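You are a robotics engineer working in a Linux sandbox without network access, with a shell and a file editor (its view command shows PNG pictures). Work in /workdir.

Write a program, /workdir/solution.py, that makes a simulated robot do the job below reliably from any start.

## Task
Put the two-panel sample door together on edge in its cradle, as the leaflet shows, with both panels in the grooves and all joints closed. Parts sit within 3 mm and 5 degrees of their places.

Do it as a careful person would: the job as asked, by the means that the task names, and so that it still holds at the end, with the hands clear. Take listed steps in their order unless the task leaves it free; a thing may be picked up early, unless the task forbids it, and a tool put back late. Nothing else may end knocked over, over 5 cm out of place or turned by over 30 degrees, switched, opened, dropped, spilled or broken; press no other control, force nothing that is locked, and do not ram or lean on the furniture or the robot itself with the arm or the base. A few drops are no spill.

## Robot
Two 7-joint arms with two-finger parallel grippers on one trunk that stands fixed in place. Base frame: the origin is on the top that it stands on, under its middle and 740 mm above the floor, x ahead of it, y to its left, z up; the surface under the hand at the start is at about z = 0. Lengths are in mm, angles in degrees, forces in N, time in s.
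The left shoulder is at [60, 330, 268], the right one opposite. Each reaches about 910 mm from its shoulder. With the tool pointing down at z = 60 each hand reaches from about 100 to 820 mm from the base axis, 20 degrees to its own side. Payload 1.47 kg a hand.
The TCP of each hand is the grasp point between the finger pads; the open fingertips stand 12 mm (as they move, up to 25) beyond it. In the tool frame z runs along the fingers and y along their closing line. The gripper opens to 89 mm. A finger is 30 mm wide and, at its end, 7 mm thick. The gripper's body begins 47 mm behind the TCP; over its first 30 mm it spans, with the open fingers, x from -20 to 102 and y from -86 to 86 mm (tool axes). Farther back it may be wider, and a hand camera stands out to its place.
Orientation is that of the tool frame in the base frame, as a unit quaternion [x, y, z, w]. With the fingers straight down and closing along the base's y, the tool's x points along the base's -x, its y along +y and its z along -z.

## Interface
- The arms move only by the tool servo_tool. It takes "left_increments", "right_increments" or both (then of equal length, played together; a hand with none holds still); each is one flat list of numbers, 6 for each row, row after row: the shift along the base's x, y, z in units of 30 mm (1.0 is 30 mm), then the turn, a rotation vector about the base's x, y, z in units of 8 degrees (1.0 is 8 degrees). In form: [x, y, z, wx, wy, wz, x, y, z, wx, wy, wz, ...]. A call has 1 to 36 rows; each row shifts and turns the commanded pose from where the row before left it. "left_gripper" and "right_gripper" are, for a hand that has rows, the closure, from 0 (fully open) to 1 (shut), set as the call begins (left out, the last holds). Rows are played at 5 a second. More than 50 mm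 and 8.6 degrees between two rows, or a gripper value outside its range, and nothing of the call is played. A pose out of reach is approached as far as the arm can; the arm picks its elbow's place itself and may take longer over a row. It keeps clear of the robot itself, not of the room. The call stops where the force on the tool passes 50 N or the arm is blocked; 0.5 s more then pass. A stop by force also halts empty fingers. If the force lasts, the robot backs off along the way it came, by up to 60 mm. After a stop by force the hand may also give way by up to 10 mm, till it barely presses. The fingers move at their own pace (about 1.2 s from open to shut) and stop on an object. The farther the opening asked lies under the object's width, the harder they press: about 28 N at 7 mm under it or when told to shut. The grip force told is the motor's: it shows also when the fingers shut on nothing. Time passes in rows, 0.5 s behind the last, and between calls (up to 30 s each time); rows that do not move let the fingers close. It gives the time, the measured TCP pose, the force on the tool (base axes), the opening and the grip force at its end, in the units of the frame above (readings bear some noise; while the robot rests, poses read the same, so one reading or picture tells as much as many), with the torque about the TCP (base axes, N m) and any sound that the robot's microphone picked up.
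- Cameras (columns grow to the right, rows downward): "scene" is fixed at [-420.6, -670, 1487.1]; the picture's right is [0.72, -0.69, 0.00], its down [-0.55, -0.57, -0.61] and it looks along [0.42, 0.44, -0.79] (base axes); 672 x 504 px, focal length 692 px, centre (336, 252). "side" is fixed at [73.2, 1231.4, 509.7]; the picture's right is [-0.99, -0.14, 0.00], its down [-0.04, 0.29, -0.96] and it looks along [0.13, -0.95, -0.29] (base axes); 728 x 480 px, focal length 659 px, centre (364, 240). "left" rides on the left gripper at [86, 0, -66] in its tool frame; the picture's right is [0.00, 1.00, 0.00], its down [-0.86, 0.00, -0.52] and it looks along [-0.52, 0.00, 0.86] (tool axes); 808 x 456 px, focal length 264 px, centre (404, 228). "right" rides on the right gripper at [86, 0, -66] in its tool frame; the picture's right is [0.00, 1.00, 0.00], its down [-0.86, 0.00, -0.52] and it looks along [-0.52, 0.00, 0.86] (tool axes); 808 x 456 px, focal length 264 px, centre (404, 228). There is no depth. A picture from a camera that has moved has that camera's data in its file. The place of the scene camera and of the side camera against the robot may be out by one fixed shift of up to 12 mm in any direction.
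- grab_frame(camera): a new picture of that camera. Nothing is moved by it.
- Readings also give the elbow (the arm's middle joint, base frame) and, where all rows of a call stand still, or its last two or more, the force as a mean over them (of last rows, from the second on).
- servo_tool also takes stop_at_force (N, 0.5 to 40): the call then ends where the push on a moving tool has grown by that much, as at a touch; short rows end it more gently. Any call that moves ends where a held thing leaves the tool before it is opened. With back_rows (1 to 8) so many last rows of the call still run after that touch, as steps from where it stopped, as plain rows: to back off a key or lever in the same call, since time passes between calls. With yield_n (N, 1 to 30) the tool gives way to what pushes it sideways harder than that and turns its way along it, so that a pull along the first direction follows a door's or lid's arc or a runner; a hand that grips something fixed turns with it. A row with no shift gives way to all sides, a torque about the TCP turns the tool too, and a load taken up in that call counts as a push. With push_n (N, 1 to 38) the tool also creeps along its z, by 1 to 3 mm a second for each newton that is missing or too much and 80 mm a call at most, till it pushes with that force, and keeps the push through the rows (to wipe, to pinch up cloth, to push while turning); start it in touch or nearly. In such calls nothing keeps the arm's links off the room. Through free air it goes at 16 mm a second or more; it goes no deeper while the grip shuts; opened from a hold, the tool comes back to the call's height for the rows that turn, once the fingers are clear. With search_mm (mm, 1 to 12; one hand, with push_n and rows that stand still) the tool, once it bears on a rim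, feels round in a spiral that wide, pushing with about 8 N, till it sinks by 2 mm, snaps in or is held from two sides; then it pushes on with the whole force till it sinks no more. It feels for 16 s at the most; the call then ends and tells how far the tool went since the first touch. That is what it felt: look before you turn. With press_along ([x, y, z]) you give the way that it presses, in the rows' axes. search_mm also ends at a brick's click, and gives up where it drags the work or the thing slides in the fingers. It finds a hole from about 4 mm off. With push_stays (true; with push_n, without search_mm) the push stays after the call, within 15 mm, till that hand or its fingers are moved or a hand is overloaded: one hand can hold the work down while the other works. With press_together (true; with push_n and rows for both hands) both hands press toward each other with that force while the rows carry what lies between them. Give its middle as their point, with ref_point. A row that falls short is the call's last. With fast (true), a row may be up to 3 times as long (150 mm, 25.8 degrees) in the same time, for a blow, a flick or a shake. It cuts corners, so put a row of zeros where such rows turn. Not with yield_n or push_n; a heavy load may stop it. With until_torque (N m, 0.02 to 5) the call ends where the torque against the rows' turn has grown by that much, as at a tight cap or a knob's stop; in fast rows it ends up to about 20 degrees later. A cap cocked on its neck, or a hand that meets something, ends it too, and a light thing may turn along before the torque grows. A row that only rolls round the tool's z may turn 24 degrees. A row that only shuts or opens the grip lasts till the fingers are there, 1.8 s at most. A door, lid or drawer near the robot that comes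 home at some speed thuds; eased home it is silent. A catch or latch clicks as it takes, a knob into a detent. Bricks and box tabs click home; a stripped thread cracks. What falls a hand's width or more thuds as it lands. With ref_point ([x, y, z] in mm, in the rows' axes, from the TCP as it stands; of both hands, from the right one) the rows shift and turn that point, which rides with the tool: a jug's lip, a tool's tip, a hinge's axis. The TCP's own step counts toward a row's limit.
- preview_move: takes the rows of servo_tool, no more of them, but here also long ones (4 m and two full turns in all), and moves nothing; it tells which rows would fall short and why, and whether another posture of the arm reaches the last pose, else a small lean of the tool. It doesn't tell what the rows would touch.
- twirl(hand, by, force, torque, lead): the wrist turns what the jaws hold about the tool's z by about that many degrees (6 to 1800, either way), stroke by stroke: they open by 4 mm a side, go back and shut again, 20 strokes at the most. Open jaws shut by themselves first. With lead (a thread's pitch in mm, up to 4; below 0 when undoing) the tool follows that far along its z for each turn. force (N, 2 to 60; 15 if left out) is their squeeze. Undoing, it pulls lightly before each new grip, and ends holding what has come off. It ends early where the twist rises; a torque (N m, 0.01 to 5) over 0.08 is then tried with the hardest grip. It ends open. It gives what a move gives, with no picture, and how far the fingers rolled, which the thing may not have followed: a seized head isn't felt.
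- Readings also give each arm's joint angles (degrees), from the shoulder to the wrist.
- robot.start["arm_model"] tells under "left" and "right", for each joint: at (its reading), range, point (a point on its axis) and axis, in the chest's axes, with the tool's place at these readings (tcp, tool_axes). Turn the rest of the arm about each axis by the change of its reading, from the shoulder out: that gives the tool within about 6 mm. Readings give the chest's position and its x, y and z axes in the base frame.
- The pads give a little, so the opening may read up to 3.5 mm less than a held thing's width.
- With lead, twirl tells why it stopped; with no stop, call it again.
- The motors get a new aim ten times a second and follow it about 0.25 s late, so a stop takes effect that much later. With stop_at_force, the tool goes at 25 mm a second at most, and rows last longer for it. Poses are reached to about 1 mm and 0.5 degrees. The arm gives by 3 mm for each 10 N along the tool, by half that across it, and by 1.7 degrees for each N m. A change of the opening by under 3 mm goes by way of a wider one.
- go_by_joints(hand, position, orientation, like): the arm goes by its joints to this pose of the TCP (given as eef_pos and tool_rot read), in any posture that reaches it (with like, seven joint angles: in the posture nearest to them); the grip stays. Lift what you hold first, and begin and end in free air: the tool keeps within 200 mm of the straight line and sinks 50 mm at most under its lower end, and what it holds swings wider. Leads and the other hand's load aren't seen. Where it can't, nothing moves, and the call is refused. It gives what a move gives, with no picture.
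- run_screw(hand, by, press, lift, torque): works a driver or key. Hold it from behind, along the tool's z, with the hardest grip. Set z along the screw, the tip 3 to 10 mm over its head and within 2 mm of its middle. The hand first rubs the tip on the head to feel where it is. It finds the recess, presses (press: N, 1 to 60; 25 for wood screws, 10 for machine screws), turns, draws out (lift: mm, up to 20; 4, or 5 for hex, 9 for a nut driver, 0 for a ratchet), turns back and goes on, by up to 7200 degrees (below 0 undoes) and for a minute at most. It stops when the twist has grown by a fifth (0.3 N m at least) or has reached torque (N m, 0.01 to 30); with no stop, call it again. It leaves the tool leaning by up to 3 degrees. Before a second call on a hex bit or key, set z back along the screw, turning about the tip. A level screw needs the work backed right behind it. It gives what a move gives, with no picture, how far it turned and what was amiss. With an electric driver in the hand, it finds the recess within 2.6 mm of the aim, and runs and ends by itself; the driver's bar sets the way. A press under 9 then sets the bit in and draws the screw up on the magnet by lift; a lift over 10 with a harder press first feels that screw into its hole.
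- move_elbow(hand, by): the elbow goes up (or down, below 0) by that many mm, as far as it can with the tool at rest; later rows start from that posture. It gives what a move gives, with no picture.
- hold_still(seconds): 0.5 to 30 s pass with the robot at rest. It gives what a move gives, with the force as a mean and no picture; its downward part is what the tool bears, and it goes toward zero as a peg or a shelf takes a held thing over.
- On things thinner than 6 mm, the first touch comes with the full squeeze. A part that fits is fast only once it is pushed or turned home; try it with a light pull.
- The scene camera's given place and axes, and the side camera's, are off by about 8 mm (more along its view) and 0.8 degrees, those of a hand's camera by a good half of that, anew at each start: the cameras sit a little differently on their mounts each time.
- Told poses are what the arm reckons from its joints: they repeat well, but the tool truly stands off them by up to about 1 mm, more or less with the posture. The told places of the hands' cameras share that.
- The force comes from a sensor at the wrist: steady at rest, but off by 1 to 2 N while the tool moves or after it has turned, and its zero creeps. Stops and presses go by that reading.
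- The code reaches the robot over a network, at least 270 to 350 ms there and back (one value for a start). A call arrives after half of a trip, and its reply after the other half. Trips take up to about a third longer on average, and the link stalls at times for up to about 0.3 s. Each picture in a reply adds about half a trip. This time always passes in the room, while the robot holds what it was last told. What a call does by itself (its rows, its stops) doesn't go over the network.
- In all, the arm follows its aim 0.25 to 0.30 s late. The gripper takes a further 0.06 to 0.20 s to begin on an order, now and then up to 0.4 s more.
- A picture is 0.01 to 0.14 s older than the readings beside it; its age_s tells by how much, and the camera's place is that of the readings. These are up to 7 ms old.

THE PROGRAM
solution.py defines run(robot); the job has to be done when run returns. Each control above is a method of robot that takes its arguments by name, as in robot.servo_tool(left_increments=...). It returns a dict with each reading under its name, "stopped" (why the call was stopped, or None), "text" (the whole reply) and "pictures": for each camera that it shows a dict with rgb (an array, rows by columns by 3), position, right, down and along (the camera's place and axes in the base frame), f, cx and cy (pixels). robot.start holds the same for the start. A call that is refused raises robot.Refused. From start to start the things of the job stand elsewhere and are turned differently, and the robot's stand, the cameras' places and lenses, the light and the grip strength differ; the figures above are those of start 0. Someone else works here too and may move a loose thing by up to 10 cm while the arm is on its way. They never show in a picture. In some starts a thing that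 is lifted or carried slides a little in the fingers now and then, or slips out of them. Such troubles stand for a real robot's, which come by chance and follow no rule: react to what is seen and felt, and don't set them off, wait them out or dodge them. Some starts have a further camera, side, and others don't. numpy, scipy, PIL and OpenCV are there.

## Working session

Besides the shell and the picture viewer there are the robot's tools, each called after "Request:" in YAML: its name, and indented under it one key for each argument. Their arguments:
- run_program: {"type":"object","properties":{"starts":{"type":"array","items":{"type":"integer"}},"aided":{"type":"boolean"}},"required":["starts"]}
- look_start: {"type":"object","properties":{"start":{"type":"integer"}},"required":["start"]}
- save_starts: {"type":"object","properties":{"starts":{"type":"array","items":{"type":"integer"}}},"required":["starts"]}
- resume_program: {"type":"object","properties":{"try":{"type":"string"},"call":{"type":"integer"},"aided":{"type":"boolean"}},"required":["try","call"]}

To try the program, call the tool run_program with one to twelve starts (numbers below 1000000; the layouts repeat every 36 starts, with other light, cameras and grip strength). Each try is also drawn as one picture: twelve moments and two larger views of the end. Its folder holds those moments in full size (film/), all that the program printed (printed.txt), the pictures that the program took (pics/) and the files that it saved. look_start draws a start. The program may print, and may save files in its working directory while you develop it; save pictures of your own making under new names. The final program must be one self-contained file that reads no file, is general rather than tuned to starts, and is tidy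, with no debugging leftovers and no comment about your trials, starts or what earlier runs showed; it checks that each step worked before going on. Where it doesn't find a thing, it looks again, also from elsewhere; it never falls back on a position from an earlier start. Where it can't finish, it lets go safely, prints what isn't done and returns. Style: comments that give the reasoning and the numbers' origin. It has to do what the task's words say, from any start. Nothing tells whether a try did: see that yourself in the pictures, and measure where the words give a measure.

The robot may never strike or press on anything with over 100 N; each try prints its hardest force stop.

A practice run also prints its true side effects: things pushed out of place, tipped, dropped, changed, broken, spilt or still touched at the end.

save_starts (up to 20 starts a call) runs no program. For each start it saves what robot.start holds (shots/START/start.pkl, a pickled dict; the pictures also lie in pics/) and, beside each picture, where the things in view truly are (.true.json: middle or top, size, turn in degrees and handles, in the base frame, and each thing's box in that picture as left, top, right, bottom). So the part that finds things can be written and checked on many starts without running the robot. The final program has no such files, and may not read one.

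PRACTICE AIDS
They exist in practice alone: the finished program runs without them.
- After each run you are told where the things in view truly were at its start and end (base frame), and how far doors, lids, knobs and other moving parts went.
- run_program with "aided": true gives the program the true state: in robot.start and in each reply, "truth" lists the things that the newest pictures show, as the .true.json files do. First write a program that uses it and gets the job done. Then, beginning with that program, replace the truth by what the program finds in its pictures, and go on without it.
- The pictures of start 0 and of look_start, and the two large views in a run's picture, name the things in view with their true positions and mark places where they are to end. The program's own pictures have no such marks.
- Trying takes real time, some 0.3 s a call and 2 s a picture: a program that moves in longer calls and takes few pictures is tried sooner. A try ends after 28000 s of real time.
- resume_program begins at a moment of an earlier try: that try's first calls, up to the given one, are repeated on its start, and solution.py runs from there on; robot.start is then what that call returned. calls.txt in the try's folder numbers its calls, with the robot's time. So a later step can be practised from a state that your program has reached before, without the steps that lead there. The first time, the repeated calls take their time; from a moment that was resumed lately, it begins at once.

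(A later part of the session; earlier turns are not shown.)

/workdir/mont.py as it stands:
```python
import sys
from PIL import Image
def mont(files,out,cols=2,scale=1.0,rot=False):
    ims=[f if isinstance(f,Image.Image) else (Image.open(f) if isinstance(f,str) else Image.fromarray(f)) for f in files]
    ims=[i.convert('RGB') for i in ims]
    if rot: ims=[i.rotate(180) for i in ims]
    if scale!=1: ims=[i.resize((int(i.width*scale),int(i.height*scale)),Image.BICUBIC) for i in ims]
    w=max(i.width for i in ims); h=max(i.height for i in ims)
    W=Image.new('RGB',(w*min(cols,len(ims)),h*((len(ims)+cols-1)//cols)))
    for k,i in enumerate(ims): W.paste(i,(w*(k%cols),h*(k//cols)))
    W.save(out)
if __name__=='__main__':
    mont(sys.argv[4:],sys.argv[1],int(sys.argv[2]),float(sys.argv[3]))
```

View /workdir/runs/037_start133/film.png

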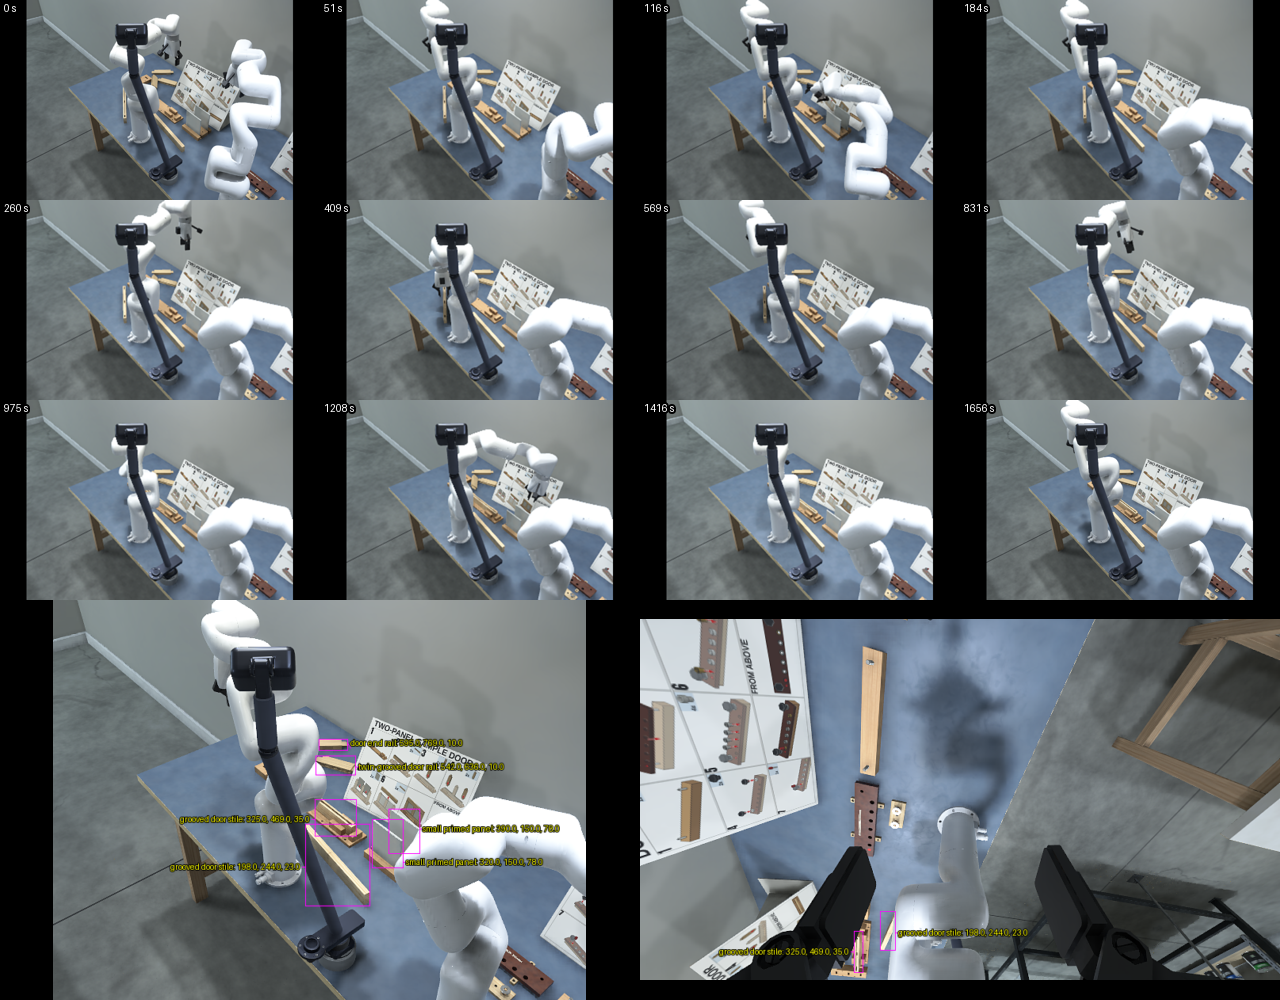

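```bash
cd /workdir && grep -n -E "^\[c1(5[2-9]|6[0-9]|7[0-6]) " runs/037_start133/log.txt | cut -c1-330 | head -50; grep -E "surveyed|searched" runs/037_start133/log.txt | head -4 | sed 's/array//g' | cut -c1-700
```

```text
73:[c152 p44 t351 u69] recheck stile 2 [142.66 622.67 22.18] (array([-0.22, -0.62, 0.73, -0.59, -0.91, 0.02]), np.float64(0.92))
74:[c152 p44 t351 u69] stile grooves [0. 2.2]
75:[c152 p44 t351 u74] pick left cost 1.05 tcp [ 0. -6.47 15.65] z [ 0. 0.26 -0.97] width 19.00 to [325. 470. 35.] 43.00 43.00
76:[c153 p44 t358 u74] open_to 43.00 -> 42.60 grip 0.0 F [-0.4 0.5 -0.1]
77:[c154 p44 t361 u74] leg left [146. 627. 109.] [-104. -10. 32. 146. 2. 57. -16.] off 4 open 42.90
78:[c157 p45 t367 u74] slide left [ -0.3 0.2 -70. -0. 0. -0. ] left [-0.5 0. 0.6 -0.1 -0. -0.1] F [-0.2 -0.1 -0.3] open 42.60
79:[c159 p46 t368 u74] doubt stile [207.38 313.17 22.44] 1 52 152 [-0.71 0.07 0.05 0.01 0.03 0.05]
80:[c160 p46 t370 u74] open_to 7.00 -> 19.40 grip 22.0 F [0.2 0.2 0.9]
81:[c161 p46 t374 u74] slide left [ 0.3 -0.2 70. 0. 0. 0. ] left [-0.4 0.2 -0.5 -0.2 -0.1 -0.1] F [-0.1 0.2 -1.3] open 19.40
82:[c162 p46 t377 u74] leg left [325. 476. 159.] [-66. -23. 27. 148. 24. 65. 36.] off 2 open 19.40
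83:[c163 p46 t378 u74] leg left [325. 476. 119.] [-66. -18. 29. 151. 25. 57. 36.] off 1 open 19.40
84:[c163 p46 t378 u76] watcher [5.4, 5.8, 6.1, 7.8, 7.9, 8.7, 9.7, 10.3]
85:[c164 p46 t383 u77] leg right [ 402. -491. 411.] [-32. -18. 3. 105. 6. 92. 8.] off 1 open 88.90
86:[c165 p46 t386 u77] leg right [ 482. -157. 373.] [ 8. -6. 8. 100. 12. 84. 15.] off 1 open 88.90
87:[c166 p46 t388 u77] text {} t: 388.3 left_eef_pos: [324.9, 475.9, 119.1] left_tool_rot: [0.7, 0.702, -0.093, 0.093] left_wrist_force: [0.1, -0.3, -1.4] left_torque: [0.04, 0.02, 0.0] left_opening: 18.6 left_grip_force: 22.0 left_joint angles: [-66.4, -18.0, 29.7, 151.2, 24.8, 57.0, 35.6]
88:[c166 p46 t388 u77] leg right [445. 295. 143.] [35. 50. 16. 76. 61. 52. 16.] off 12 open 88.90 stopped (right hand): the force on the tool passed its limit at 50 N (the readings are from after the stop); the commanded pose is now the measured one
89:[c166 p46 t388 u77] TROUBLE the right arm was stopped on its way
90:[c167 p46 t390 u77] slide left [ 0. 0. 30. 0. 0. 0.] left [ 0. -0. -0.7 0.1 -0. -0.1] F [-0.1 0.3 -1. ] open 18.60
91:[c168 p46 t393 u77] leg right [ 529. -127. 387.] [ 5. 2. 7. 93. 26. 82. 10.] off 2 open 88.90
92:[c169 p46 t395 u77] leg right [ 307. -411. 467.] [-22. -35. 1. 108. 3. 106. 2.] off 0 open 88.90
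93:[c170 p46 t397 u77] leg right [ 137. -619. 437.] [-75. -30. 0. 110. 0. 100. 0.] off 3 open 88.90
94:[c171 p46 t399 u77] leg left [146. 627. 109.] [-104. -10. 32. 146. 2. 57. -16.] off 5 open 18.60
95:[c172 p46 t402 u77] slide left [ -0.1 0.4 -45.4 0. -0. -0. ] left [-0.1 0.6 -0.1 0.1 0.3 0.1] F [ 0. 0.1 -1.3] open 18.60
96:[c173 p46 t405 u77] text {} t: 405.8 left_eef_pos: [146.3, 627.6, 38.3] left_tool_rot: [0.87, 0.475, -0.114, 0.061] left_wrist_force: [0.1, 0.5, -0.3] left_torque: [-0.13, 0.04, -0.01] left_opening: 18.6 left_grip_force: 21.9 left_joint angles: [-98.7, 2.6, 26.7, 148.8, -7.2, 43.5, -8.7]
97:[c173 p46 t405 u77] slide left [ 0. 0. -41. 0. 0. 0.] left [ -0.1 0.2 -16.2 0. 0.1 0.1] F [ 0.1 0.5 -0.3] open 18.60 stopped in row 13 (left hand): the force on the tool changed by as much as was asked; the commanded pose now lies on the row's line, as far along as the tool got
98:[c174 p46 t407 u77] open_to 43.00 -> 42.60 grip 0.0 F [-0.2 0.1 0.1]
99:[c175 p46 t409 u77] slide left [ 0.3 -0.2 70. 0. 0. 0. ] left [-0.2 0.4 -0.7 -0. 0.2 0.1] F [-0.4 0. -0.1] open 42.60
100:[c176 p46 t413 u77] slide left [ 0.3 -0.2 70. 0. 0. 0. ] left [ 0.1 0.3 0.1 -0. 0.2 0. ] F [-0.2 -0.1 0.1] open 42.60
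101:[c176 p46 t413 u77] no look at [449.82 286.41 20. ] [-0.16 -0.44 0.88]
102:[c176 p46 t413 u77] no look at [449.82 286.41 20. ] [ 0.37 -0.28 0.88]
103:[c176 p46 t413 u77] no look at [449.82 286.41 20. ] [0.39 0.27 0.88]
104:[c176 p46 t413 u77] no look at [449.82 286.41 20. ] [-0.13 0.45 0.88]
105:[c176 p46 t413 u77] no look at [449.82 286.41 20. ] [-0.47 0.01 0.88]
106:[c176 p46 t413 u77] searched [array([449.82, 286.41])] ('panel', array([390.1, 150.4, 79.2])) ('panel', array([321. , 150.1, 79.3])) ('stile', array([142.5, 622.1, 22.9])) ('twin', array([453.5, 691.6, 23.3])) ('stile', array([207.4, 313.2, 22.4]))
[c59 p16 t144 u42] surveyed [([ 0.97, -4.77, -0.04, 0.37, -0.17, 0.18]), ([ 1.91, -0.67, 0.14, 0.13, 0.39, 0.31])] [[ -54.85 -100.26] [ 725.15 1059.74]] ('cradle', ([325. , 469.9, 0. ])) ('leaflet', ([-57.8, 810.8, -0. ])) ('block', ([374.7, 768.8, 0. ])) ('rack', ([355.3, 150. , -0. ])) ('panel', ([390.1, 150.4, 79.2])) ('panel', ([321. , 150.1, 79.3])) ('stile', ([142.7, 622.7, 22.2])) ('rail', ([453.1, 692.5, 22.6]))
[c96 p28 t218 u55] searched [] ('panel', ([390.1, 150.4, 79.2])) ('panel', ([321. , 150.1, 79.3])) ('stile', ([142.7, 622.7, 22.2])) ('rail', ([453.1, 692.5, 22.6])) ('stile', ([207.4, 313.2, 22.4]))
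[c138 p40 t312 u64] searched [] ('panel', ([390.1, 150.4, 79.2])) ('panel', ([321. , 150.1, 79.3])) ('stile', ([142.7, 622.7, 22.2])) ('rail', ([453.1, 692.5, 22.6])) ('stile', ([207.4, 313.2, 22.4]))
[c176 p46 t413 u77] searched [([449.82, 286.41])] ('panel', ([390.1, 150.4, 79.2])) ('panel', ([321. , 150.1, 79.3])) ('stile', ([142.5, 622.1, 22.9])) ('twin', ([453.5, 691.6, 23.3])) ('stile', ([207.4, 313.2, 22.4]))
```

```bash
cd /workdir && cat src/5_bench.py
```

```text
# ----------------------------------------------------------------------------------------------
# The bench: what is known of the things, and the looks that keep it up to date.
# ----------------------------------------------------------------------------------------------

# Camera places (x, y) and the spots they look at, for a first look at all that the arms reach.
OVERVIEW = {
    "left": [(500, 130, 380, 200), (240, 50, 300, 130), (300, 350, 300, 350),
             (530, 450, 390, 450), (430, 740, 360, 640), (170, 660, 260, 620)],
    "right": [(170, -580, 280, -480), (480, -520, 380, -420), (300, -280, 330, -280),
              (530, -180, 390, -150), (220, -50, 330, -50), (380, 150, 380, 150)]}
OVERVIEW_HEIGHT = 470       # the fingers then pass 70 above the leaflet, the tallest thing
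SURE = 1.2                  # evidence that settles the grooves; one clear look gives about 0.9
KIT = (STILE, 2), (PANEL, 2), (RAIL, 3)


def block(xs, ys, zs):
    """A box along the base's axes, for a Room."""
    return (pose(), *np.array([xs, ys, zs], float).T)


class Bench:
    """The robot and what is known of the things around it."""

    def __init__(self, robot):
        self.robot, self.state = robot, robot.start
        self.random = np.random.default_rng(0)
        self.hands = [Hand("left", self), Hand("right", self)]
        self.bodies, self.cradle, self.overview = [], None, []
        self.extent = np.outer(both(FAR), (1, 1))       # the table's least and greatest x and y
        self.surveyed = False
        self.lost = []          # parts as they lay when they were last seen
        self.unsure = []        # places where something seems to have changed
        self.setbacks = 0       # steps that have failed in a row
        # Till they have been seen, anything may stand on the table, and a wall right behind it.
        self.fences = [block((200, FAR), both(FAR), (0, 275)),
                       block((680, FAR), both(FAR), (0, FAR))]

    def call(self, control, **arguments):
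        """Run one of the robot's controls; returns why it was stopped, or None."""
        self.state = getattr(self.robot, control)(**arguments)
        watch(self, control)  # DEV
        return self.state["stopped"]

    def room(self, without=()):
        without = [*without, *(hand.held for hand in self.hands)]
        return Room(self.fences + [(body.pose @ frame, low, high)
                                   for body in self.bodies if body not in without
                                   for frame, low, high in body.shape.boxes])

    def free_room(self, part, poses, rim=0):
        """For poses of a part on the table, its least gap to other things, to a rim along the
        table's edge and to a wider one round the robot's feet."""
        balls, (low, high) = moved(poses, part_balls(part.shape)), self.extent
        robot = np.concatenate([MAST_BALLS[:4]] + [hand.arm.column[:1] for hand in self.hands])
        inside = np.minimum(balls[..., :2] - low, high - balls[..., :2]).min((1, 2))
        return np.min([self.room([part]).gap(balls, table=-FAR), inside - rim,
                       ball_gap(balls, robot) - rim - 30], 0)

    def having(self, *shapes):
        return [body for body in self.bodies if body.shape in shapes]

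    def parts(self):
        return self.having(STILE, PANEL, *RAILS)

    def missing(self):
        """The shapes of which not all parts are known, and how many of each are wanting."""
        wanting = [(shape, count - len(self.having(*(RAILS if shape is RAIL else [shape]))))
                   for shape, count in KIT]
        return [(shape, count) for shape, count in wanting if count > 0]

    def look_over(self, jitter=0):
        """Pictures of the whole table. Their rolls differ, which lets the mounts be measured."""
        views = []
        for hand in self.hands:
            hand.other.park()
            used = np.zeros(3)
            for x, y, *spot in OVERVIEW[hand.name]:
                eye = np.r_[self.random.normal((x, y), jitter), OVERVIEW_HEIGHT]
                planner, found = hand.planner(), []
                for roll in range(0, 360, 30):
                    tool = hand.camera.tool_pose(eye, np.r_[spot, 0], roll)
                    if planner.room.gap(moved(tool, planner.tool_balls)) > 25:
                        found += [(cost + used @ tool[:3, 1] / 2, joints) for cost, joints
                                  in planner.ranked_postures(tool, hand.joints, margin=20)[:1]]
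                if found:
                    hand.travel(min(found, key=first)[1])
                    views.append(hand.snap())
                    used += hand.tool[:3, 1]
        return views

    def look(self, target, direction, distance, hands=None, leeway=25):
        """A picture of a target from about a direction, by whichever hand gets there best.

        Returns a list of that one view, or an empty one if there is no such place.
        """
        sides = unit(np.cross(direction, (0.01, 0.02, 1))) @ turn(direction, np.arange(0, 360, 45))
        eyes = [(off / 20 + 2 * (scale - 1), target + scale * distance * turn(side, off) @ direction)
                for scale in (1, 1.25, 1.6) for off in (0, leeway / 2, leeway)
                for side in sides[:8 if off else 1]]
        found = []
        for hand in hands or self.hands:
            must_park = np.abs(hand.other.joints - PARKED).max() > 25
            found += [(cost + 0.5 * must_park, hand, joints) for cost, joints
                      in hand.vantages(target[None], eyes, hand.planner([PARKED]))]
        for _, hand, joints in sorted(found, key=first)[:6]:
            hand.other.park()
            if hand.reach(joints) or hand.reach(joints, 18):
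                return [hand.snap()]
        log("  no look at", target, direction)  # DEV
        return []

    def look_round(self, target, count, elevation, distance, hands=None):
        azimuth = self.random.uniform(0, 360)
        return [view for i in range(count) for view in
                self.look(target, bearing(azimuth + 360 * i / count, elevation), distance, hands)]

    def lines(self, views):
        """The lines in space at this job's end of the table; another job's things lie beyond."""
        lines = lines_in_space(views)
        middles, (low, high) = lines.mean(1)[:, :2], self.extent
        return lines[(np.abs(lines - self.cradle.place) < 610).all((1, 2))
                     & (np.abs(middles - middles.clip(low, high)) < 40).all(1)]

    def survey(self):
        """Find the cradle, measure the cameras' mounts on it, and find all the rest."""
        for hand in self.hands:
            hand.slide(shifted(hand.aim, max(0, 350 - hand.aim[2, 3]) * EZ))
        views, cameras = self.overview, [hand.camera for hand in self.hands]
        for jitter in (0, 40):
            views += self.look_over(jitter)
            calibrate(views)
            self.bodies = find(views, lines_in_space(views), CRADLE, [])
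            if not self.bodies:
                continue
            self.cradle = self.bodies[0]
            if self.cradle.pose[0, 0] < 0:
                self.cradle.pose = self.cradle.pose @ CRADLE.twins[1]
            fit(views, {self.cradle: UPRIGHT}, [], 2, cameras=cameras)
            lines = self.lines(views)
            for shape in (LEAFLET, BLOCK, RACK):
                self.bodies += find(views, lines, shape, self.bodies)
            if len(self.bodies) == len(FIXTURES):
                break
        if self.cradle is None:
            raise Trouble("the cradle is nowhere to be seen")
        self.find_parts(views, lines)
        self.fence_in()
        # Close pictures pin the mounts down along the view, where the high ones can't.
        close = [view for hand in self.hands[::-1]
                 for view in self.look_round(self.cradle.place, 3, 55, 250, [hand])]
        spreads = {body: UPRIGHT if body.shape in FIXTURES else LOOSE
                   for body in self.having(CRADLE, STILE, RAIL)}
        for reach in (4, 2):
            fit(views + close, spreads, self.bodies, reach, cameras=cameras)
        self.surveyed = True
        log("surveyed", [c.error for c in cameras], self.extent, *[(NAMES[b.shape], b.place.round(1)) for b in self.bodies])  # DEV

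    def fence_in(self):
        """Measure the table's blue top. The wall stands at its far edge. The next job begins
        595 to the right of the cradle, with a low jig in front and its own leaflet behind."""
        spots = self.cradle.place + grid(range(-500, 600, 10), range(-570, 800, 10), [0])
        blue = 0
        for view in self.overview:
            cells, in_view = view.sight(spots)
            blue = blue + (in_view & (view.warmth[cells] < view.camera.table_warmth + 0.04))
        self.extent = np.percentile(spots[blue >= 3, :2], (0.5, 99.5), axis=0)
        self.fences = [block((self.extent[1, 0], FAR), both(FAR), (0, FAR)),
                       block((150, FAR), (-FAR, self.extent[0, 1] - 22), (0, 45)),
                       block((330, FAR), (-FAR, self.extent[0, 1] - 100), (0, 275))]

    def find_parts(self, views, lines):
        """Add the missing parts that the views show."""
        for rack, slot in itertools.product(self.having(RACK), RACK_SLOTS):
            # A panel in a slot of the rack can only lean, and slide along the slot.
            if len(self.having(PANEL)) < 2:
                panel = find_near(views, PANEL, rack.pose @ slot, self.bodies,
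                                  (1.5, 6, 0.1, 0.05, 3, 0.5), pivot=(0, 0, -62))
                self.bodies += [panel] if panel and panel.share > 0.58 else []
        for shape, count in self.missing():
            self.bodies += find(views, lines, shape, self.bodies, count)
        # A rail that has merely been nudged has its grooves where they were.
        for rail, old, twin in itertools.product(self.having(RAIL), self.lost, RAIL.twins):
            if old.shape in RAILS and max(apart(rail.pose @ twin, old.pose)) < 15:
                rail.shape, rail.pose, rail.grooves = old.shape, rail.pose @ twin, old.grooves

    def has_gone(self, views, part):
        """Whether pictures that should show a part, to within a few mm, fail to do so."""
        trial = Body(part.shape, part.pose)
        others = [body for body in self.bodies if body is not part]
        views = [view for view in views if length(view.eye - part.place) < 600]
        fit(views, {trial: SNUG}, others, 6)
        shown, expected = support(views, trial, others)
        if expected > 50 and shown < 0.5 * expected: log("  doubt", NAMES[part.shape], part.place, len(views), round(shown), expected, difference(part.pose, trial.pose))  # DEV
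        return expected > 50 and (shown < 0.33 * expected or apart(part.pose, trial.pose)[0] > 4)

    def notice(self, view):
        """Note where a part on the table seems to have gone."""
        self.unsure += [part.place for part in self.parts()
                        if all(hand.held is not part for hand in self.hands)
                        and self.has_gone([view], part)]

    def forget(self, part):
        log("  FORGET", NAMES[part.shape], part.place)  # DEV
        self.bodies.remove(part)
        self.lost.append(part)
        self.unsure.append(part.place)

    def revise(self, views):
        """Bring the things that some pictures show up to date."""
        for leaflet in self.having(LEAFLET):        # it stands loose, and a falling part shifts it
            if support(views, leaflet, self.bodies)[1] > 300:       # about two whole outlines
                others = [body for body in self.bodies if body is not leaflet]
                seen = find_near(views, LEAFLET, leaflet.pose, others, UPRIGHT / 4)
                log("  leaflet", seen and difference(leaflet.pose, seen.pose))  # DEV
                leaflet.pose = (seen or leaflet).pose
        for part in self.parts():
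            if self.has_gone(views, part):
                self.forget(part)
        if self.missing():
            self.find_parts(views, self.lines(views))
        if len(self.having(PANEL)) < 2:     # against the leaflet's grey, one shows only from close by
            for leaflet in self.having(LEAFLET):
                self.unsure += list(carry(leaflet.pose, grid([-20], both(110), [0])))

    def search(self):
        """Look round wherever something seems to have changed, and then, for as long as a part
        is missing, all over the table."""
        visited = np.full((1, 2), FAR)
        for attempt in range(8):
            places = [place[:2] for place in self.unsure if length(visited - place[:2]).min() > 130]
            if places:
                visited = np.r_[visited, places[:1]]
                views = self.look_round(np.r_[places[0], 20], 5, 62, 400)
            elif self.missing() and attempt < len(visited) + 1:
                views = self.look_over(40)
            else:
                break
            if len(views) > 2:
                self.revise(views)
            log("searched", places[:1], *[(NAMES[b.shape], b.place.round(1)) for b in self.parts()])  # DEV
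        self.unsure = []

    def inspect(self, part, hands=None):
        """Measure a part closely, from both sides."""
        # The looks go across its length; aslant at a panel's faces or a standing rail's edges.
        along = part.pose[:3, part.shape.high.argmax()]
        across, up = unit(np.cross(along, EZ)), EZ
        if abs(along[2]) > 0.7:
            across = unit(part.pose[:3, 1 if part.shape in RAILS else 0] * (1, 1, 0))
            up = EZ + 0.6 * np.cross(EZ, across * np.sign(across[0]))
        distance = 230 if part.shape is STILE else 190
        views = [view for side in both(1) for view in
                 self.look(part.place, unit(side * across + up), distance, hands)]
        if len(views) < 2:
            views += self.look_round(part.place, 3, 65, distance + 40)
        others = [body for body in self.bodies if body is not part]
        seen = find_near(views, part.shape, part.pose, others, (2, 2, 2, 1, 1, 1))
        log("  recheck", NAMES[part.shape], len(views), part.place, seen and (difference(part.pose, seen.pose), round(seen.share, 2)))  # DEV
        if seen is None:
            self.forget(part)
            raise Trouble("a part is no longer where it was")
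        part.pose = seen.pose
        if part.shape is STILE:     # to the edge fit, the wood's grain may pass for the groove
            part.grooves += groove_signs(views, part, self.bodies)
            log("  stile grooves", part.grooves)  # DEV
            part.face_groove()
            fit(views, {part: SNUG}, others, 2)
        return views

    def read_grooves(self):
        """The rail that most likely has two grooves, and by how much evidence that reading, with
        the likelier side for each of the others, beats the next best."""
        rails = self.having(*RAILS)
        gains = np.array([rail.grooves.min() for rail in rails] + [0.0] * (3 - len(rails)))
        twin = (rails + [None] * 3)[gains.argmax()]
        return twin, min([np.ptp(np.sort(gains)[-2:])]
                         + [np.ptp(rail.grooves) for rail in rails if rail is not twin])

    def tell_rails_apart(self):
        """Look at the sides of new rails, and name all by the grooves seen so far."""
        for rail in self.having(RAIL):
            rail.grooves = groove_signs(self.inspect(rail), rail, self.bodies)
            rail.shape = END_RAIL
        twin = self.read_grooves()[0]
        for rail in self.having(*RAILS):
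            rail.shape = TWIN_RAIL if rail is twin else END_RAIL
            if rail is not twin:
                rail.face_groove()
        log("grooves", *[(r.place.round(), r.grooves) for r in self.having(*RAILS)])  # DEV
```

```bash
cd /workdir && cat src/8_job.py
```

```text
# ----------------------------------------------------------------------------------------------
# The job.
# ----------------------------------------------------------------------------------------------

# A place in the door: the part's pose in the cradle's frame, and how far above that it first
# meets anything. They are listed in the leaflet's order.
Seat = namedtuple("Seat", "name shape pose travel")
STILE_TOP = CRADLE_FLOOR + 2 * HALF_WIDE
RAIL_HEIGHT, PANEL_HEIGHT = STILE_TOP + SHOULDER, STILE_TOP - GROOVE_DEPTH + HALF_PANEL[2]
TENON = TENON_TIP - SHOULDER
PANEL_TRAVEL, RACK_TRAVEL = GROOVE_DEPTH + SHOULDER + TENON_TIP, 20
SEATS = [
    Seat("bottom stile", STILE, pose((STILE_TOP - HALF_WIDE) * EZ), CHEEK_TOP - CRADLE_FLOOR),
    Seat("middle rail", TWIN_RAIL, pose(RAIL_HEIGHT * EZ), TENON),
    Seat("right end rail", END_RAIL, pose((0, -RAIL_PITCH, RAIL_HEIGHT)), TENON),
    Seat("left end rail", END_RAIL, pose((0, RAIL_PITCH, RAIL_HEIGHT), turn(EZ, 180)), TENON),
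    Seat("left panel", PANEL, pose((0, RAIL_PITCH / 2, PANEL_HEIGHT)), PANEL_TRAVEL),
    Seat("right panel", PANEL, pose((0, -RAIL_PITCH / 2, PANEL_HEIGHT)), PANEL_TRAVEL),
    Seat("top stile", STILE, pose((RAIL_HEIGHT + SHOULDER + HALF_WIDE) * EZ, turn(EY, 180)), TENON)]
PATIENCE = 6                # setbacks in a row after which the job is given up
HOVER = 12                  # height above first contact at which a held part is measured
# Offsets for one try after another, along the pads and across them. The eased ends of tenons
# and panels find their slots from 2 off.
PECKS = [(0, 0), (0, 0), (2, 0), (-2, 0), (0, 1.5), (0, -1.5), (0, 0), (4, 0), (-4, 0), (0, 0)]


def misfit(part, goal):
    """How far a part is from a goal pose, or from a half turn of it that is as good."""
    return min((apart(part.pose, goal @ twin) for twin in part.shape.twins),
               key=lambda entry: entry[1])


class Job:
    def __init__(self, robot):
        self.bench = Bench(robot)
        self.plan = None        # the latest transfer

    def goal(self, seat):
        return self.bench.cradle.pose @ seat.pose

    def occupant(self, seat):
        """The part that sits in a seat, within the task's 3 mm and 5 degrees."""
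        for part in self.bench.having(seat.shape):
            distance, angle = misfit(part, self.goal(seat))
            if distance < 2.6 and angle < 4:
                return part
        return None

    def seated(self):
        return [part for part in map(self.occupant, SEATS) if part]

    def loose(self):
        seated = self.seated()
        return [part for part in self.bench.parts() if part not in seated]

    def uppermost(self, part):
        """The part itself, or the top one of those that lie on it."""
        for _ in SEATS:
            over = [other for other in self.loose() if other is not part
                    and lies_over(other, part) and not lies_over(part, other)]
            if not over:
                break
            part = over[0]
        return part

    def advance(self, seat):
        """Do the next thing toward filling a seat."""
        bench = self.bench
        candidates = [part for part in self.loose() if part.shape is seat.shape]
        if not candidates:
            raise Trouble(f"the {seat.name} is nowhere to be seen")
        in_cradle = [part for part in self.loose()
                     if (np.abs(carry(inverse(bench.cradle.pose), part.points())[:, :2])
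                         < (HALF_THICK + 8, STILE_END + 8)).all(1).any()]
        # A panel that leans on the frame pushes that out of true, so it has to go first.
        in_cradle.sort(key=lambda part: part.shape is not PANEL)
        # The groove of the right stile already points the right way.
        candidates.sort(key=lambda part: (self.uppermost(part) is not part) - (part in in_cradle)
                        - 2 * (part.shape is STILE) * part.pose[2, 2] * seat.pose[2, 2]
                        + (part.shape is PANEL and abs(part.pose[2, 0]) > 0.3) / 2)
        for wanted in candidates:
            in_the_way = [part for part in in_cradle if wanted not in in_cradle[:1]]
            part = self.uppermost((in_the_way + [wanted])[0])
            log("== advance", seat.name, NAMES[part.shape], part.place, "wanted" if part is wanted else "in the way", "tilt %.0f" % np.degrees(np.arccos(min(1, abs(part.pose[2, 0])))))  # DEV
            if self.handle(part, seat if part is wanted else None):
                return
        raise Trouble("a part lies where no grasp gets it")

    def handle(self, part, seat):
        """Take a part to a seat or a step toward it, or with no seat just out of the way.
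        Returns whether there was a way to."""
        expected = part.pose
        self.bench.inspect(part)
        if part in self.seated() or apart(expected, part.pose)[1] > 90:
            return True     # it has sprung back, or its groove faces the other way: choose anew
        if self.bench.unsure and not self.bench.setbacks:
            raise Trouble("something nearby has moved")
        plan = seat and self.plan_seating(part, part.pose, seat)
        if plan:
            self.pick(part, plan)
            self.insert(part, plan)
            return True
        return (self.lay_aside(part, self.resting_poses(part, seat), seat)
                or (part.shape is PANEL and self.retrieve(part, seat)) or self.make_room(part))

    def plan_seating(self, part, origin, seat):
        grasps = grasps_of(part.shape)
        usable = with_room(self.bench.room([part]), origin, grasps[grasps.firm])[0]
        return plan_transfer(self.bench, part, origin, usable, self.goal(seat), seat.travel)

    def retrieve(self, panel, seat):
        """Do the next thing toward getting a fallen panel into a seat, or else into the rack.
        Returns whether there was anything to do."""
        goals = [(self.goal(seat), seat.travel)] if seat else []
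        goals += [(slot, RACK_TRAVEL) for slot in self.resting_poses(panel)]
        plan = plan_retrieval(self.bench, panel, goals)
        if isinstance(plan, Shift):
            self.come_over(plan.hand, plan.stroke, panel)
            shift_panel(panel, plan)
        elif plan:
            self.pick(panel, plan)
            self.insert(panel, plan)
        return plan is not None

    def resting_poses(self, part, seat=None):
        """Poses of a part on free stretches of the table, the handiest first."""
        bench, shape = self.bench, part.shape
        if shape is PANEL:      # once it lies flat, no grasp gets it again
            slots = [rack.pose @ slot for rack in bench.having(RACK) for slot in RACK_SLOTS]
            others = [other for other in bench.parts() if other is not part]
            return [slot for slot in slots if not sunk(Body(PANEL, slot), others, 1)]
        along = part.pose[:3, shape.high.argmax()]
        level = unit(along * (1, 1, 0) if abs(along[2]) < 0.9 else part.pose[:3, 0] * (1, 1, 0))
        axes = Rotation.align_vectors(level, along)[0].as_matrix() @ part.pose[:3, :3]
        roll = np.degrees(np.arctan2(np.cross(axes[:, 0], EZ) @ level, axes[2, 0])) % 90
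        # On the nearest face, or as it leans now; it then settles when the fingers open.
        rests = [turn(level, by) @ axes for by in (roll, roll - 90) if abs(by) < 65]
        rests += [axes] if 10 < roll < 80 else []
        if shape is STILE and seat and len(rests) == 1 and axes[2, 2] * seat.pose[2, 2] < 0.5:
            rests = [turn(EX, 90)]      # stood on end, it can be taken again any way round
        rests = np.array([pose(-(shape.corners @ rest[2]).min() * EZ, rest) for rest in rests])
        low, high = bench.extent
        spots = grid(np.arange(150, high[0], 40), np.arange(low[1], high[1], 40), [0])
        poses = pose(spots[:, None], turn(EZ, np.arange(0, 360, 45))).reshape(-1, 1, 4, 4) @ rests
        poses = poses.reshape(-1, 4, 4)
        gaps = bench.free_room(part, poses, 30)
        reach = np.min([np.abs(length(poses[:, :2, 3] - hand.arm.shoulder[:2]) - 400)
                        for hand in bench.hands], 0)
        costs = (reach / 150 + length(poses[:, :3, 3] - part.place) / 300 - gaps / 20
                 + bench.random.random(len(poses)))
        return poses[gaps > 25][np.argsort(costs[gaps > 25])]

    def plan_aside(self, part, poses, seat):
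        """A transfer to one of some poses, from which the part can go to its seat if one is given."""
        found = []
        usable = with_room(self.bench.room([part]), part.pose, grasps_of(part.shape))[0]
        for where in poses[:40]:
            plan = plan_transfer(self.bench, part, part.pose, usable, where, RACK_TRAVEL)
            if not plan:
                continue
            cost = plan.cost
            if seat and is_square(plan.grasp.pose):
                onward = self.plan_seating(part, plan.goal, seat)
                cost += onward.cost if onward else 20
            found.append((cost, plan))
            if min(found, key=first)[0] < 5 + len(found) / 2:       # good enough by now
                break
        return min(found, key=first)[1] if found else None

    def make_room(self, part):
        """Lay aside a neighbour of a part that no grasp gets where it lies."""
        balls, wanted = part_balls(part.shape, part.pose), 150 if part.shape is PANEL else 50
        gaps = [(ball_gap(balls, part_balls(other.shape, other.pose)), other)
                for other in self.loose() if other is not part and other.shape is not PANEL]
        for gap, other in sorted(gaps, key=first):
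            if gap < wanted and self.uppermost(other) is other:
                self.bench.inspect(other)
                poses = self.resting_poses(other)
                far_enough = ball_gap(moved(poses, part_balls(other.shape)), balls) > wanted + 10
                if self.lay_aside(other, poses[far_enough], None):
                    return True
        return False

    def lay_aside(self, part, poses, seat):
        plan = self.plan_aside(part, poses, seat)
        if plan:
            self.pick(part, plan)
            if part.shape is PANEL:
                self.insert(part, plan)
            else:
                self.set_down(plan.hand, plan.goal, plan.place)
        return plan is not None

    def confirm(self, hand, part):
        """Make sure by one picture that nobody has moved the part."""
        if self.bench.has_gone([hand.snap()], part):
            self.bench.forget(part)
            raise Trouble("a part is no longer where it was")

    def come_over(self, hand, stroke, part):
        hand.other.park()
        hand.open_to(stroke.opening)
        hand.travel(stroke.joints)
        self.confirm(hand, part)

    def pick(self, part, plan):
        self.plan, hand = plan, plan.hand
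        tool = [*plan.tipping, plan.origin @ plan.grasp.pose][0]
        log("  pick", hand.name, "cost", plan.cost, "tcp", plan.grasp.pose[:3, 3], "z", plan.grasp.pose[:3, 2], "width", plan.grasp.width, "to", plan.goal[:3, 3].round(), plan.pick.opening, plan.place.opening)  # DEV
        self.come_over(hand, plan.pick, part)
        if hand.slide(tool, 5, stop_at_force=8) and apart(hand.tool, tool)[0] > 3:
            raise Trouble("the fingers met something on their way down")
        self.confirm(hand, part)
        if len(plan.tipping):
            tip_up(hand, plan.tipping)
        hand.width = plan.grasp.width * plan.grasp.firm     # in other grasps the part may roll
        hand.open_to(hand.width - 12)
        if not hand.gripping() or hand.opening > plan.grasp.width + 2:
            raise Trouble("the fingers didn't close on the part")
        hand.held, hand.grip = part, squared(inverse(hand.tool) @ plan.origin)
        for other in self.loose():
            if other is not part and lies_over(other, part):
                # One's tenon is caught in the other's groove: draw them apart first.
                away = unit((part.place - other.place) * (1, 1, 0))
                hand.slide(shifted(hand.aim, 14 * away + 0.5 * EZ), 4, stop_at_force=8)
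        # Out by the way it came, unless the part would then brush past something.
        ways = np.array([straight_way(hand.aim, end, 8)[2:]
                         for end in (raised(hand.aim, LIFT), shifted(hand.aim, LIFT * EZ))])
        gaps = self.bench.room().gap(moved(ways, hand.tool_balls()), 0, -FAR).min(1)
        if hand.slide(ways[gaps.argmax(), -1], 5, stop_at_force=15):
            raise Trouble("the part didn't come up freely")

    def look_at_door(self, hand, watched):
        """Pictures by a hand, and by the other if it watches, lined up on the cradle."""
        views = [hand.snap()] + ([hand.other.snap()] if watched else [])
        fit(views, {}, self.bench.bodies, anchors=[self.bench.cradle])
        return views

    def measure_held(self, hand, watched):
        """Find the held part in fresh pictures, which are returned."""
        part = hand.held
        part.pose = hand.tool @ hand.grip
        views = self.look_at_door(hand, watched)
        hand.check_hold()
        # The pads leave it three ways to slide: along their faces, and about their normal.
        closing = np.abs(hand.grip[1, :3]) > 0.7
        spread = np.r_[np.where(closing, 0.5, 6), np.where(closing, 6, 0.2)]
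        others = [body for body in self.bench.bodies if body is not part]
        guess, pivot = hand.tool @ squared(hand.grip), inverse(hand.grip)[:3, 3]
        seen = (find_near(views, part.shape, guess, others, spread, pivot)
                or find_near(views, part.shape, guess, others, spread * (1 + 2 * (spread > 1)), pivot))
        if seen is None:
            raise Trouble("the held part doesn't show where it should")
        shown = fit(views, {seen: spread}, others, 2)[seen] < 2.5       # the rest stays as it was
        change = difference(pose(), inverse(part.pose) @ seen.pose) * shown
        log("  held", len(views), "moved", difference(part.pose, seen.pose), "share", seen.share, "shown", shown * 1, *[v.tweak for v in views])  # DEV
        part.pose = part.pose @ nudge(change)
        hand.grip = inverse(hand.tool) @ part.pose
        return views

    def bring_watcher(self, hand, goal, directions):
        """Send the other hand's camera to see the held part, and its way to a goal, from about
        one of some directions. Returns whether it found a place."""
        way = hand.arm.follow(hand.joints, goal @ inverse(hand.grip))
        postures = [hand.joints] + ([] if way is None else list(way[::-3]))
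        shape = hand.held.shape
        corners = grid(*zip(shape.low, shape.high))
        points = np.r_[carry(hand.tool @ hand.grip, corners), carry(goal, corners) - 40 * EZ]
        ways = [bearing(azimuth, up) for azimuth in range(0, 360, 15) for up in (15, 30, 45)]
        eyes = [(3 - 3 * np.dot(directions, way).max() + distance / 150, points.mean(0) + distance * way)
                for way in ways for distance in (250, 320, 400, 500)
                if np.dot(directions, way).max() > 0.15]
        vantages = hand.other.vantages(points, eyes, hand.other.planner(postures))
        log("  watcher", [round(float(v[0]), 1) for v in vantages])  # DEV
        return any(hand.other.reach(joints, margin) for margin in (30, 18) for _, joints in vantages[:4])

    def check_grooves(self, hand):
        """While the grooves are in doubt, look at those sides of a held rail that were hidden."""
        bench, rail = self.bench, hand.held
        for side in np.tile(np.abs(rail.grooves).argsort(), 2):
            if bench.read_grooves()[1] < SURE and abs(rail.grooves[side]) < SURE:
                where = hand.tool @ hand.grip
                normal = where[:3, 1] * both(1)[side]
                if self.bring_watcher(hand, where, [turn(EZ, bench.random.normal(0, 15)) @ normal]):
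                    rail.grooves += groove_signs(self.measure_held(hand, True), rail, bench.bodies)
                    log("  grooves in hand", side, rail.grooves)  # DEV
        is_twin = bench.read_grooves()[0] is rail
        if is_twin != (rail.shape is TWIN_RAIL) or not (is_twin or rail.grooves.argmax() == 1):
            raise Trouble("a rail's grooves aren't where they seemed to be")

    def lower(self, hand, aim, travel, watched):
        """Lower a held part onto an aim; returns whether it has arrived, by feel and by sight."""
        part, home = hand.held, aim @ inverse(hand.grip)
        if part.shape is PANEL:
            # A corner that lands on a tenon turns the panel in the fingers with no force to
            # feel, and it would go on to lever that rail out: look once it has just entered.
            entered = (travel - 7) * EZ
            hand.slide(shifted(home, entered), 2.5, stop_at_force=4)
            self.measure_held(hand, watched)
            if (np.divide(apart(part.pose, shifted(aim, entered)), (3.5, 1.5)) > 1).any():
                return False
        # The arm gives by up to 8 before the push has grown to 10 N.
        if not hand.slide(shifted(home, -8 * EZ), 2.5, stop_at_force=10):
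            hand.slide(hand.tool, 4)
        log("  inserted", difference(home, hand.tool))  # DEV
        if not -4 < hand.tool[2, 3] - home[2, 3] < 2:
            return False
        part.pose = aim
        return not self.bench.has_gone(self.look_at_door(hand, watched), part)

    def insert(self, part, plan):
        """Bring a held part over its seat, line it up by sight and lower it home by feel."""
        bench, hand = self.bench, plan.hand
        hand.travel(plan.place.joints)
        if part.shape in RAILS:
            self.check_grooves(hand)
        # A slide in the fingers shows best along the pads' normal.
        watched = self.bring_watcher(hand, plan.goal, both(hand.tool[:3, 1]))
        above = (plan.travel + HOVER) * EZ
        closing = unit(hand.tool[:3, 1] * (1, 1, 0))
        for sideways, inward in PECKS:
            before = hand.grip
            self.measure_held(hand, watched)
            aim = shifted(plan.goal, sideways * np.cross(closing, EZ) + inward * closing)
            hover = shifted(aim, above) @ inverse(hand.grip)
            hand.slide(hover, 4)
            if (np.divide(apart(before, hand.grip), (5, 2)) > 1).any():
                continue        # so large a correction wants another look
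            if self.lower(hand, aim, plan.travel, watched):
                break
            hand.slide(hover, 8)
        else:
            raise Trouble("a part doesn't go in")
        self.release(hand, plan.place.opening, plan.goal)
        views = self.look_at_door(hand, watched)
        fit(views, {part: SNUG}, bench.bodies)
        log("  seated", difference(plan.goal, part.pose), np.round(support(views, part, bench.bodies)))  # DEV

    def release(self, hand, opening, where):
        hand.held.pose, hand.held = where, None
        hand.open_to(opening)
        hand.slide(raised(hand.aim, LIFT), 12)

    def set_down(self, hand, where, stroke):
        hand.travel(stroke.joints)
        home = where @ inverse(hand.grip)
        if not hand.slide(shifted(home, 25 * EZ), 5, stop_at_force=5):
            hand.slide(shifted(home, -16 * EZ), 2.5, stop_at_force=5)
        self.release(hand, stroke.opening, where)
        self.bench.unsure.append(where[:3, 3])

    def let_go(self, hand):
        """Put a held part back where it came from or, failing that, right here by feel."""
        try:
            hand.slide(raised(hand.aim, 30), 5, stop_at_force=15)
            hand.other.park()
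            self.set_down(hand, self.plan.origin, self.plan.pick)
        except Trouble as trouble:
            log("TROUBLE while putting back", trouble)  # DEV
            if hand.held and hand.gripping():
                part, hand.held = hand.held, None
                hand.slide(shifted(hand.aim, -hand.aim[2, 3] * EZ), 4, stop_at_force=4)
                hand.held = part

    def recover(self):
        """Get the hands empty and clear after a step has failed."""
        bench = self.bench
        for hand in bench.hands:
            if hand.held and hand.gripping():
                self.let_go(hand)
            if hand.held or hand.reading("grip_force") > 5:
                hand.open_to(hand.opening + 12)
            if hand.held:
                hand.held.pose = hand.tool @ hand.grip
                bench.forget(hand.held)
                hand.held = None
            if bench.room().gap(moved(hand.tool, finger_balls(hand.opening)), table=110) < 25:
                bench.unsure.append(hand.tool[:3, 3])
                hand.slide(raised(hand.aim, LIFT), 5, stop_at_force=10)

    def empty_seats(self):
        return [seat for seat in SEATS if not (self.bench.cradle and self.occupant(seat))]

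    def run(self):
        bench = self.bench
        for _ in range(60):
            try:
                if not bench.surveyed:
                    bench.survey()
                bench.search()
                bench.tell_rails_apart()
                if not self.empty_seats():
                    break
                self.advance(self.empty_seats()[0])
                bench.setbacks = 0
            except (Trouble, bench.robot.Refused) as trouble:
                log("TROUBLE", trouble)  # DEV
                bench.setbacks += 1
                with contextlib.suppress(Trouble, bench.robot.Refused):
                    self.recover()
                if bench.setbacks == PATIENCE:
                    print(f"Giving up: {trouble}.")
                    break
        for hand in bench.hands:
            with contextlib.suppress(Trouble):
                hand.park()


def run(robot):
    robot = Spy(robot)  # DEV
    job = Job(robot)
    job.run()
    wanting = [seat.name for seat in job.empty_seats()]
    print("Not in place: " + ", ".join(wanting) + "." if wanting else "The door is together.")
```

```bash
cd /workdir && cat data.py; ls runs/037_start133/pics | head -40; cat t2.py
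```

```text
import os; os.environ['OFFLINE']='1'; os.environ.setdefault('OMP_NUM_THREADS','1'); os.environ.setdefault('OPENBLAS_NUM_THREADS','1')
import glob,json,pickle,time,sys
from PIL import Image
from lib import *
from mont import mont
cv2.setNumThreads(1)
def records(d):
    out=[]
    with open(d+'/record.pkl','rb') as f:
        while True:
            try: out.append(pickle.load(f))
            except EOFError: return out
def survey_dir(s): return sorted(glob.glob(f'/workdir/runs/00[6-9]_start{s}'))[0]
def load(d):
    R=records(d); st=R[0][1]
    cams={h:Camera(R[0][2][h],pose(st[h+'_eef_pos'],Rotation.from_quat(st[h+'_tool_rot']).as_matrix())) for h in ('left','right')}
    files=[f for f in sorted(glob.glob(d+'/pics/*.png'),key=lambda f:int(f.split('/')[-1].split('_')[0])) if ('left' in f or 'right' in f)]
    files=files[-sum(r[0]=='view' for r in R):]
    views=[]
    for r,f in zip([r for r in R if r[0]=='view'],files):
        p=dict(r[2]); p['rgb']=np.array(Image.open(f).convert('RGB'))
        v=View(cams[r[1]],p,r[3]); v.state=r[4]; v.file=f; v.hand=r[1]; views.append(v)
    return cams,views,R
def truth(s):
    th={}
    for f in sorted(glob.glob(f'/workdir/shots/{s%36}/pics/*.true.json')):
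        for t in json.load(open(f))['things']: th[(t['name'],tuple(t['centre']))]=t
    return list(th.values())
def true_cradle(s):
    p=max([t['centre'] for t in truth(s) if 'primed' in t['name']])
    return np.array([round((p[0]-65)/25)*25,round((p[1]+320)/10)*10,0.])
def draw(v,bodies,z=1,lines=(),mask=False):
    im=cv2.resize(v.rgb,None,fx=z,fy=z,interpolation=cv2.INTER_CUBIC)
    if mask: im[cv2.resize(np.uint8(v.clear_to==FAR),None,fx=z,fy=z)==0,1]=160
    for b in bodies:
        for u in v.project(b.points()[v.visible(b,bodies)]):
            cv2.circle(im,tuple(int(round(x)) for x in (u+.5)*z-.5),0 if z<2 else 1,(255,0,0),-1)
    for l in lines:
        u=((v.project(l)+.5)*z-.5).clip(-1e4,1e4).round().astype(int)
        cv2.line(im,tuple(u[0].tolist()),tuple(u[1].tolist()),(255,0,255),1)
    return im
import re
SH={v:k for k,v in NAMES.items()}
def reload(run,s):
    """views of a full run, with the cameras as surveyed, the bodies as then known, and the truth"""
    d=f'/workdir/runs/{run}_start{s}'; cams,views,R=load(d)
    line=[l for l in open(d+'/log.txt') if 'surveyed' in l][0]
    for h,m in zip(('left','right'),re.findall(r'array\(\[(.*?)\]\)',line)):
        cams[h].error=np.array(eval(m)); cams[h].table_warmth=np.median([np.percentile(v.warmth,15) for v in views[:12] if v.hand==h])
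    T={r[1]:r[2] for r in R if r[0]=='truth'}
    for i,(v,r) in enumerate(zip(views,[r for r in R if r[0]=='view'])):
        v.bodies=[Body(SH[n],p) for n,p in r[5]]; v.truth=T.get(i)
    return cams,views
def crop(v,bodies,at,half=50,z=4):
    im=draw(v,bodies,z); u=((v.project(np.array(at,float))+.5)*z).astype(int); h=half*z
    return np.pad(im,((h,h),(h,h),(0,0)))[u[1]:u[1]+2*h,u[0]:u[0]+2*h]
def bench_at(run,s,i):
    """a Job as it stood at picture i of a run"""
    cams,V=reload(run,s); R=records(f'/workdir/runs/{run}_start{s}')
    class Rb: Refused=Exception; start=dict(R[0][1],pictures=R[0][2])
    job=Job(Rb); b=job.bench
    for h in b.hands: h.camera=cams[h.name]
    b.bodies=V[i].bodies; b.cradle=b.bodies[0]; b.overview=V[:12]; b.fence_in(); b.state=V[i].state
    return job,V
000_left.json
000_left.png
000_right.json
000_right.png
000_scene.json
000_scene.png
000_side.json
000_side.png
009_left.json
009_left.png
013_left.json
013_left.png
016_left.json
016_left.png
020_left.json
020_left.png
024_left.json
024_left.png
028_left.json
028_left.png
033_right.json
033_right.png
037_right.json
037_right.png
041_right.json
041_right.png
045_right.json
045_right.png
049_right.json
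049_right.png
053_right.json
053_right.png
057_right.json
057_right.png
061_right.json
061_right.png
069_left.json
069_left.png
073_left.json
073_left.png
from data import *
import lib
from multiprocessing import Pool
class R: Refused=Exception
def one(s):
    lib.log=lambda *a:None; t0=time.time()
    cams,views,_=load(survey_dir(s)); r=R(); r.start=pickle.load(open(f'shots/{s}/start.pkl','rb')); b=Bench(r)
    for h in b.hands: h.camera=cams[h.name]; h.slide=lambda *a:None
    b.look_over=lambda j:[] if j else views[:12]; b.look_round=lambda *a:[]
    b.survey(); B=b.bodies; T=truth(s); o='%2d c%s'%(s,(B[0].place-true_cradle(s))[:2].round(1))
    for sh,n,nm in ((LEAFLET,1,'leaflet'),(STILE,2,'stile'),(BLOCK,1,''),(RACK,1,''),(PANEL,2,'primed'),(RAIL,3,'rail')):
        f=b.having(sh)
        ref=np.array([t['centre'] for t in T if nm in t['name']]) if nm else true_cradle(s)[None]+((30,-320,0) if sh is RACK else (49,300,0))
        o+='|'+('' if len(f)==n else ' MISSING'+NAMES[sh])
        o+=' '.join('%d(%d)'%(length(ref-(carry(x.pose,np.array([[97,0,133.]]))[0] if sh is LEAFLET else x.place)).min(),x.share*10) for x in f)
    pickle.dump(([(NAMES[x.shape],x.pose) for x in B],{h:c.error for h,c in cams.items()}),open(f'meas/found{s}.pkl','wb'))
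    return o+' %ds'%(time.time()-t0)
S=[int(a) for a in sys.argv[1:]] or range(36)
with Pool(2) as p:
    for r in p.imap(one,S): print(r,flush=True)
```

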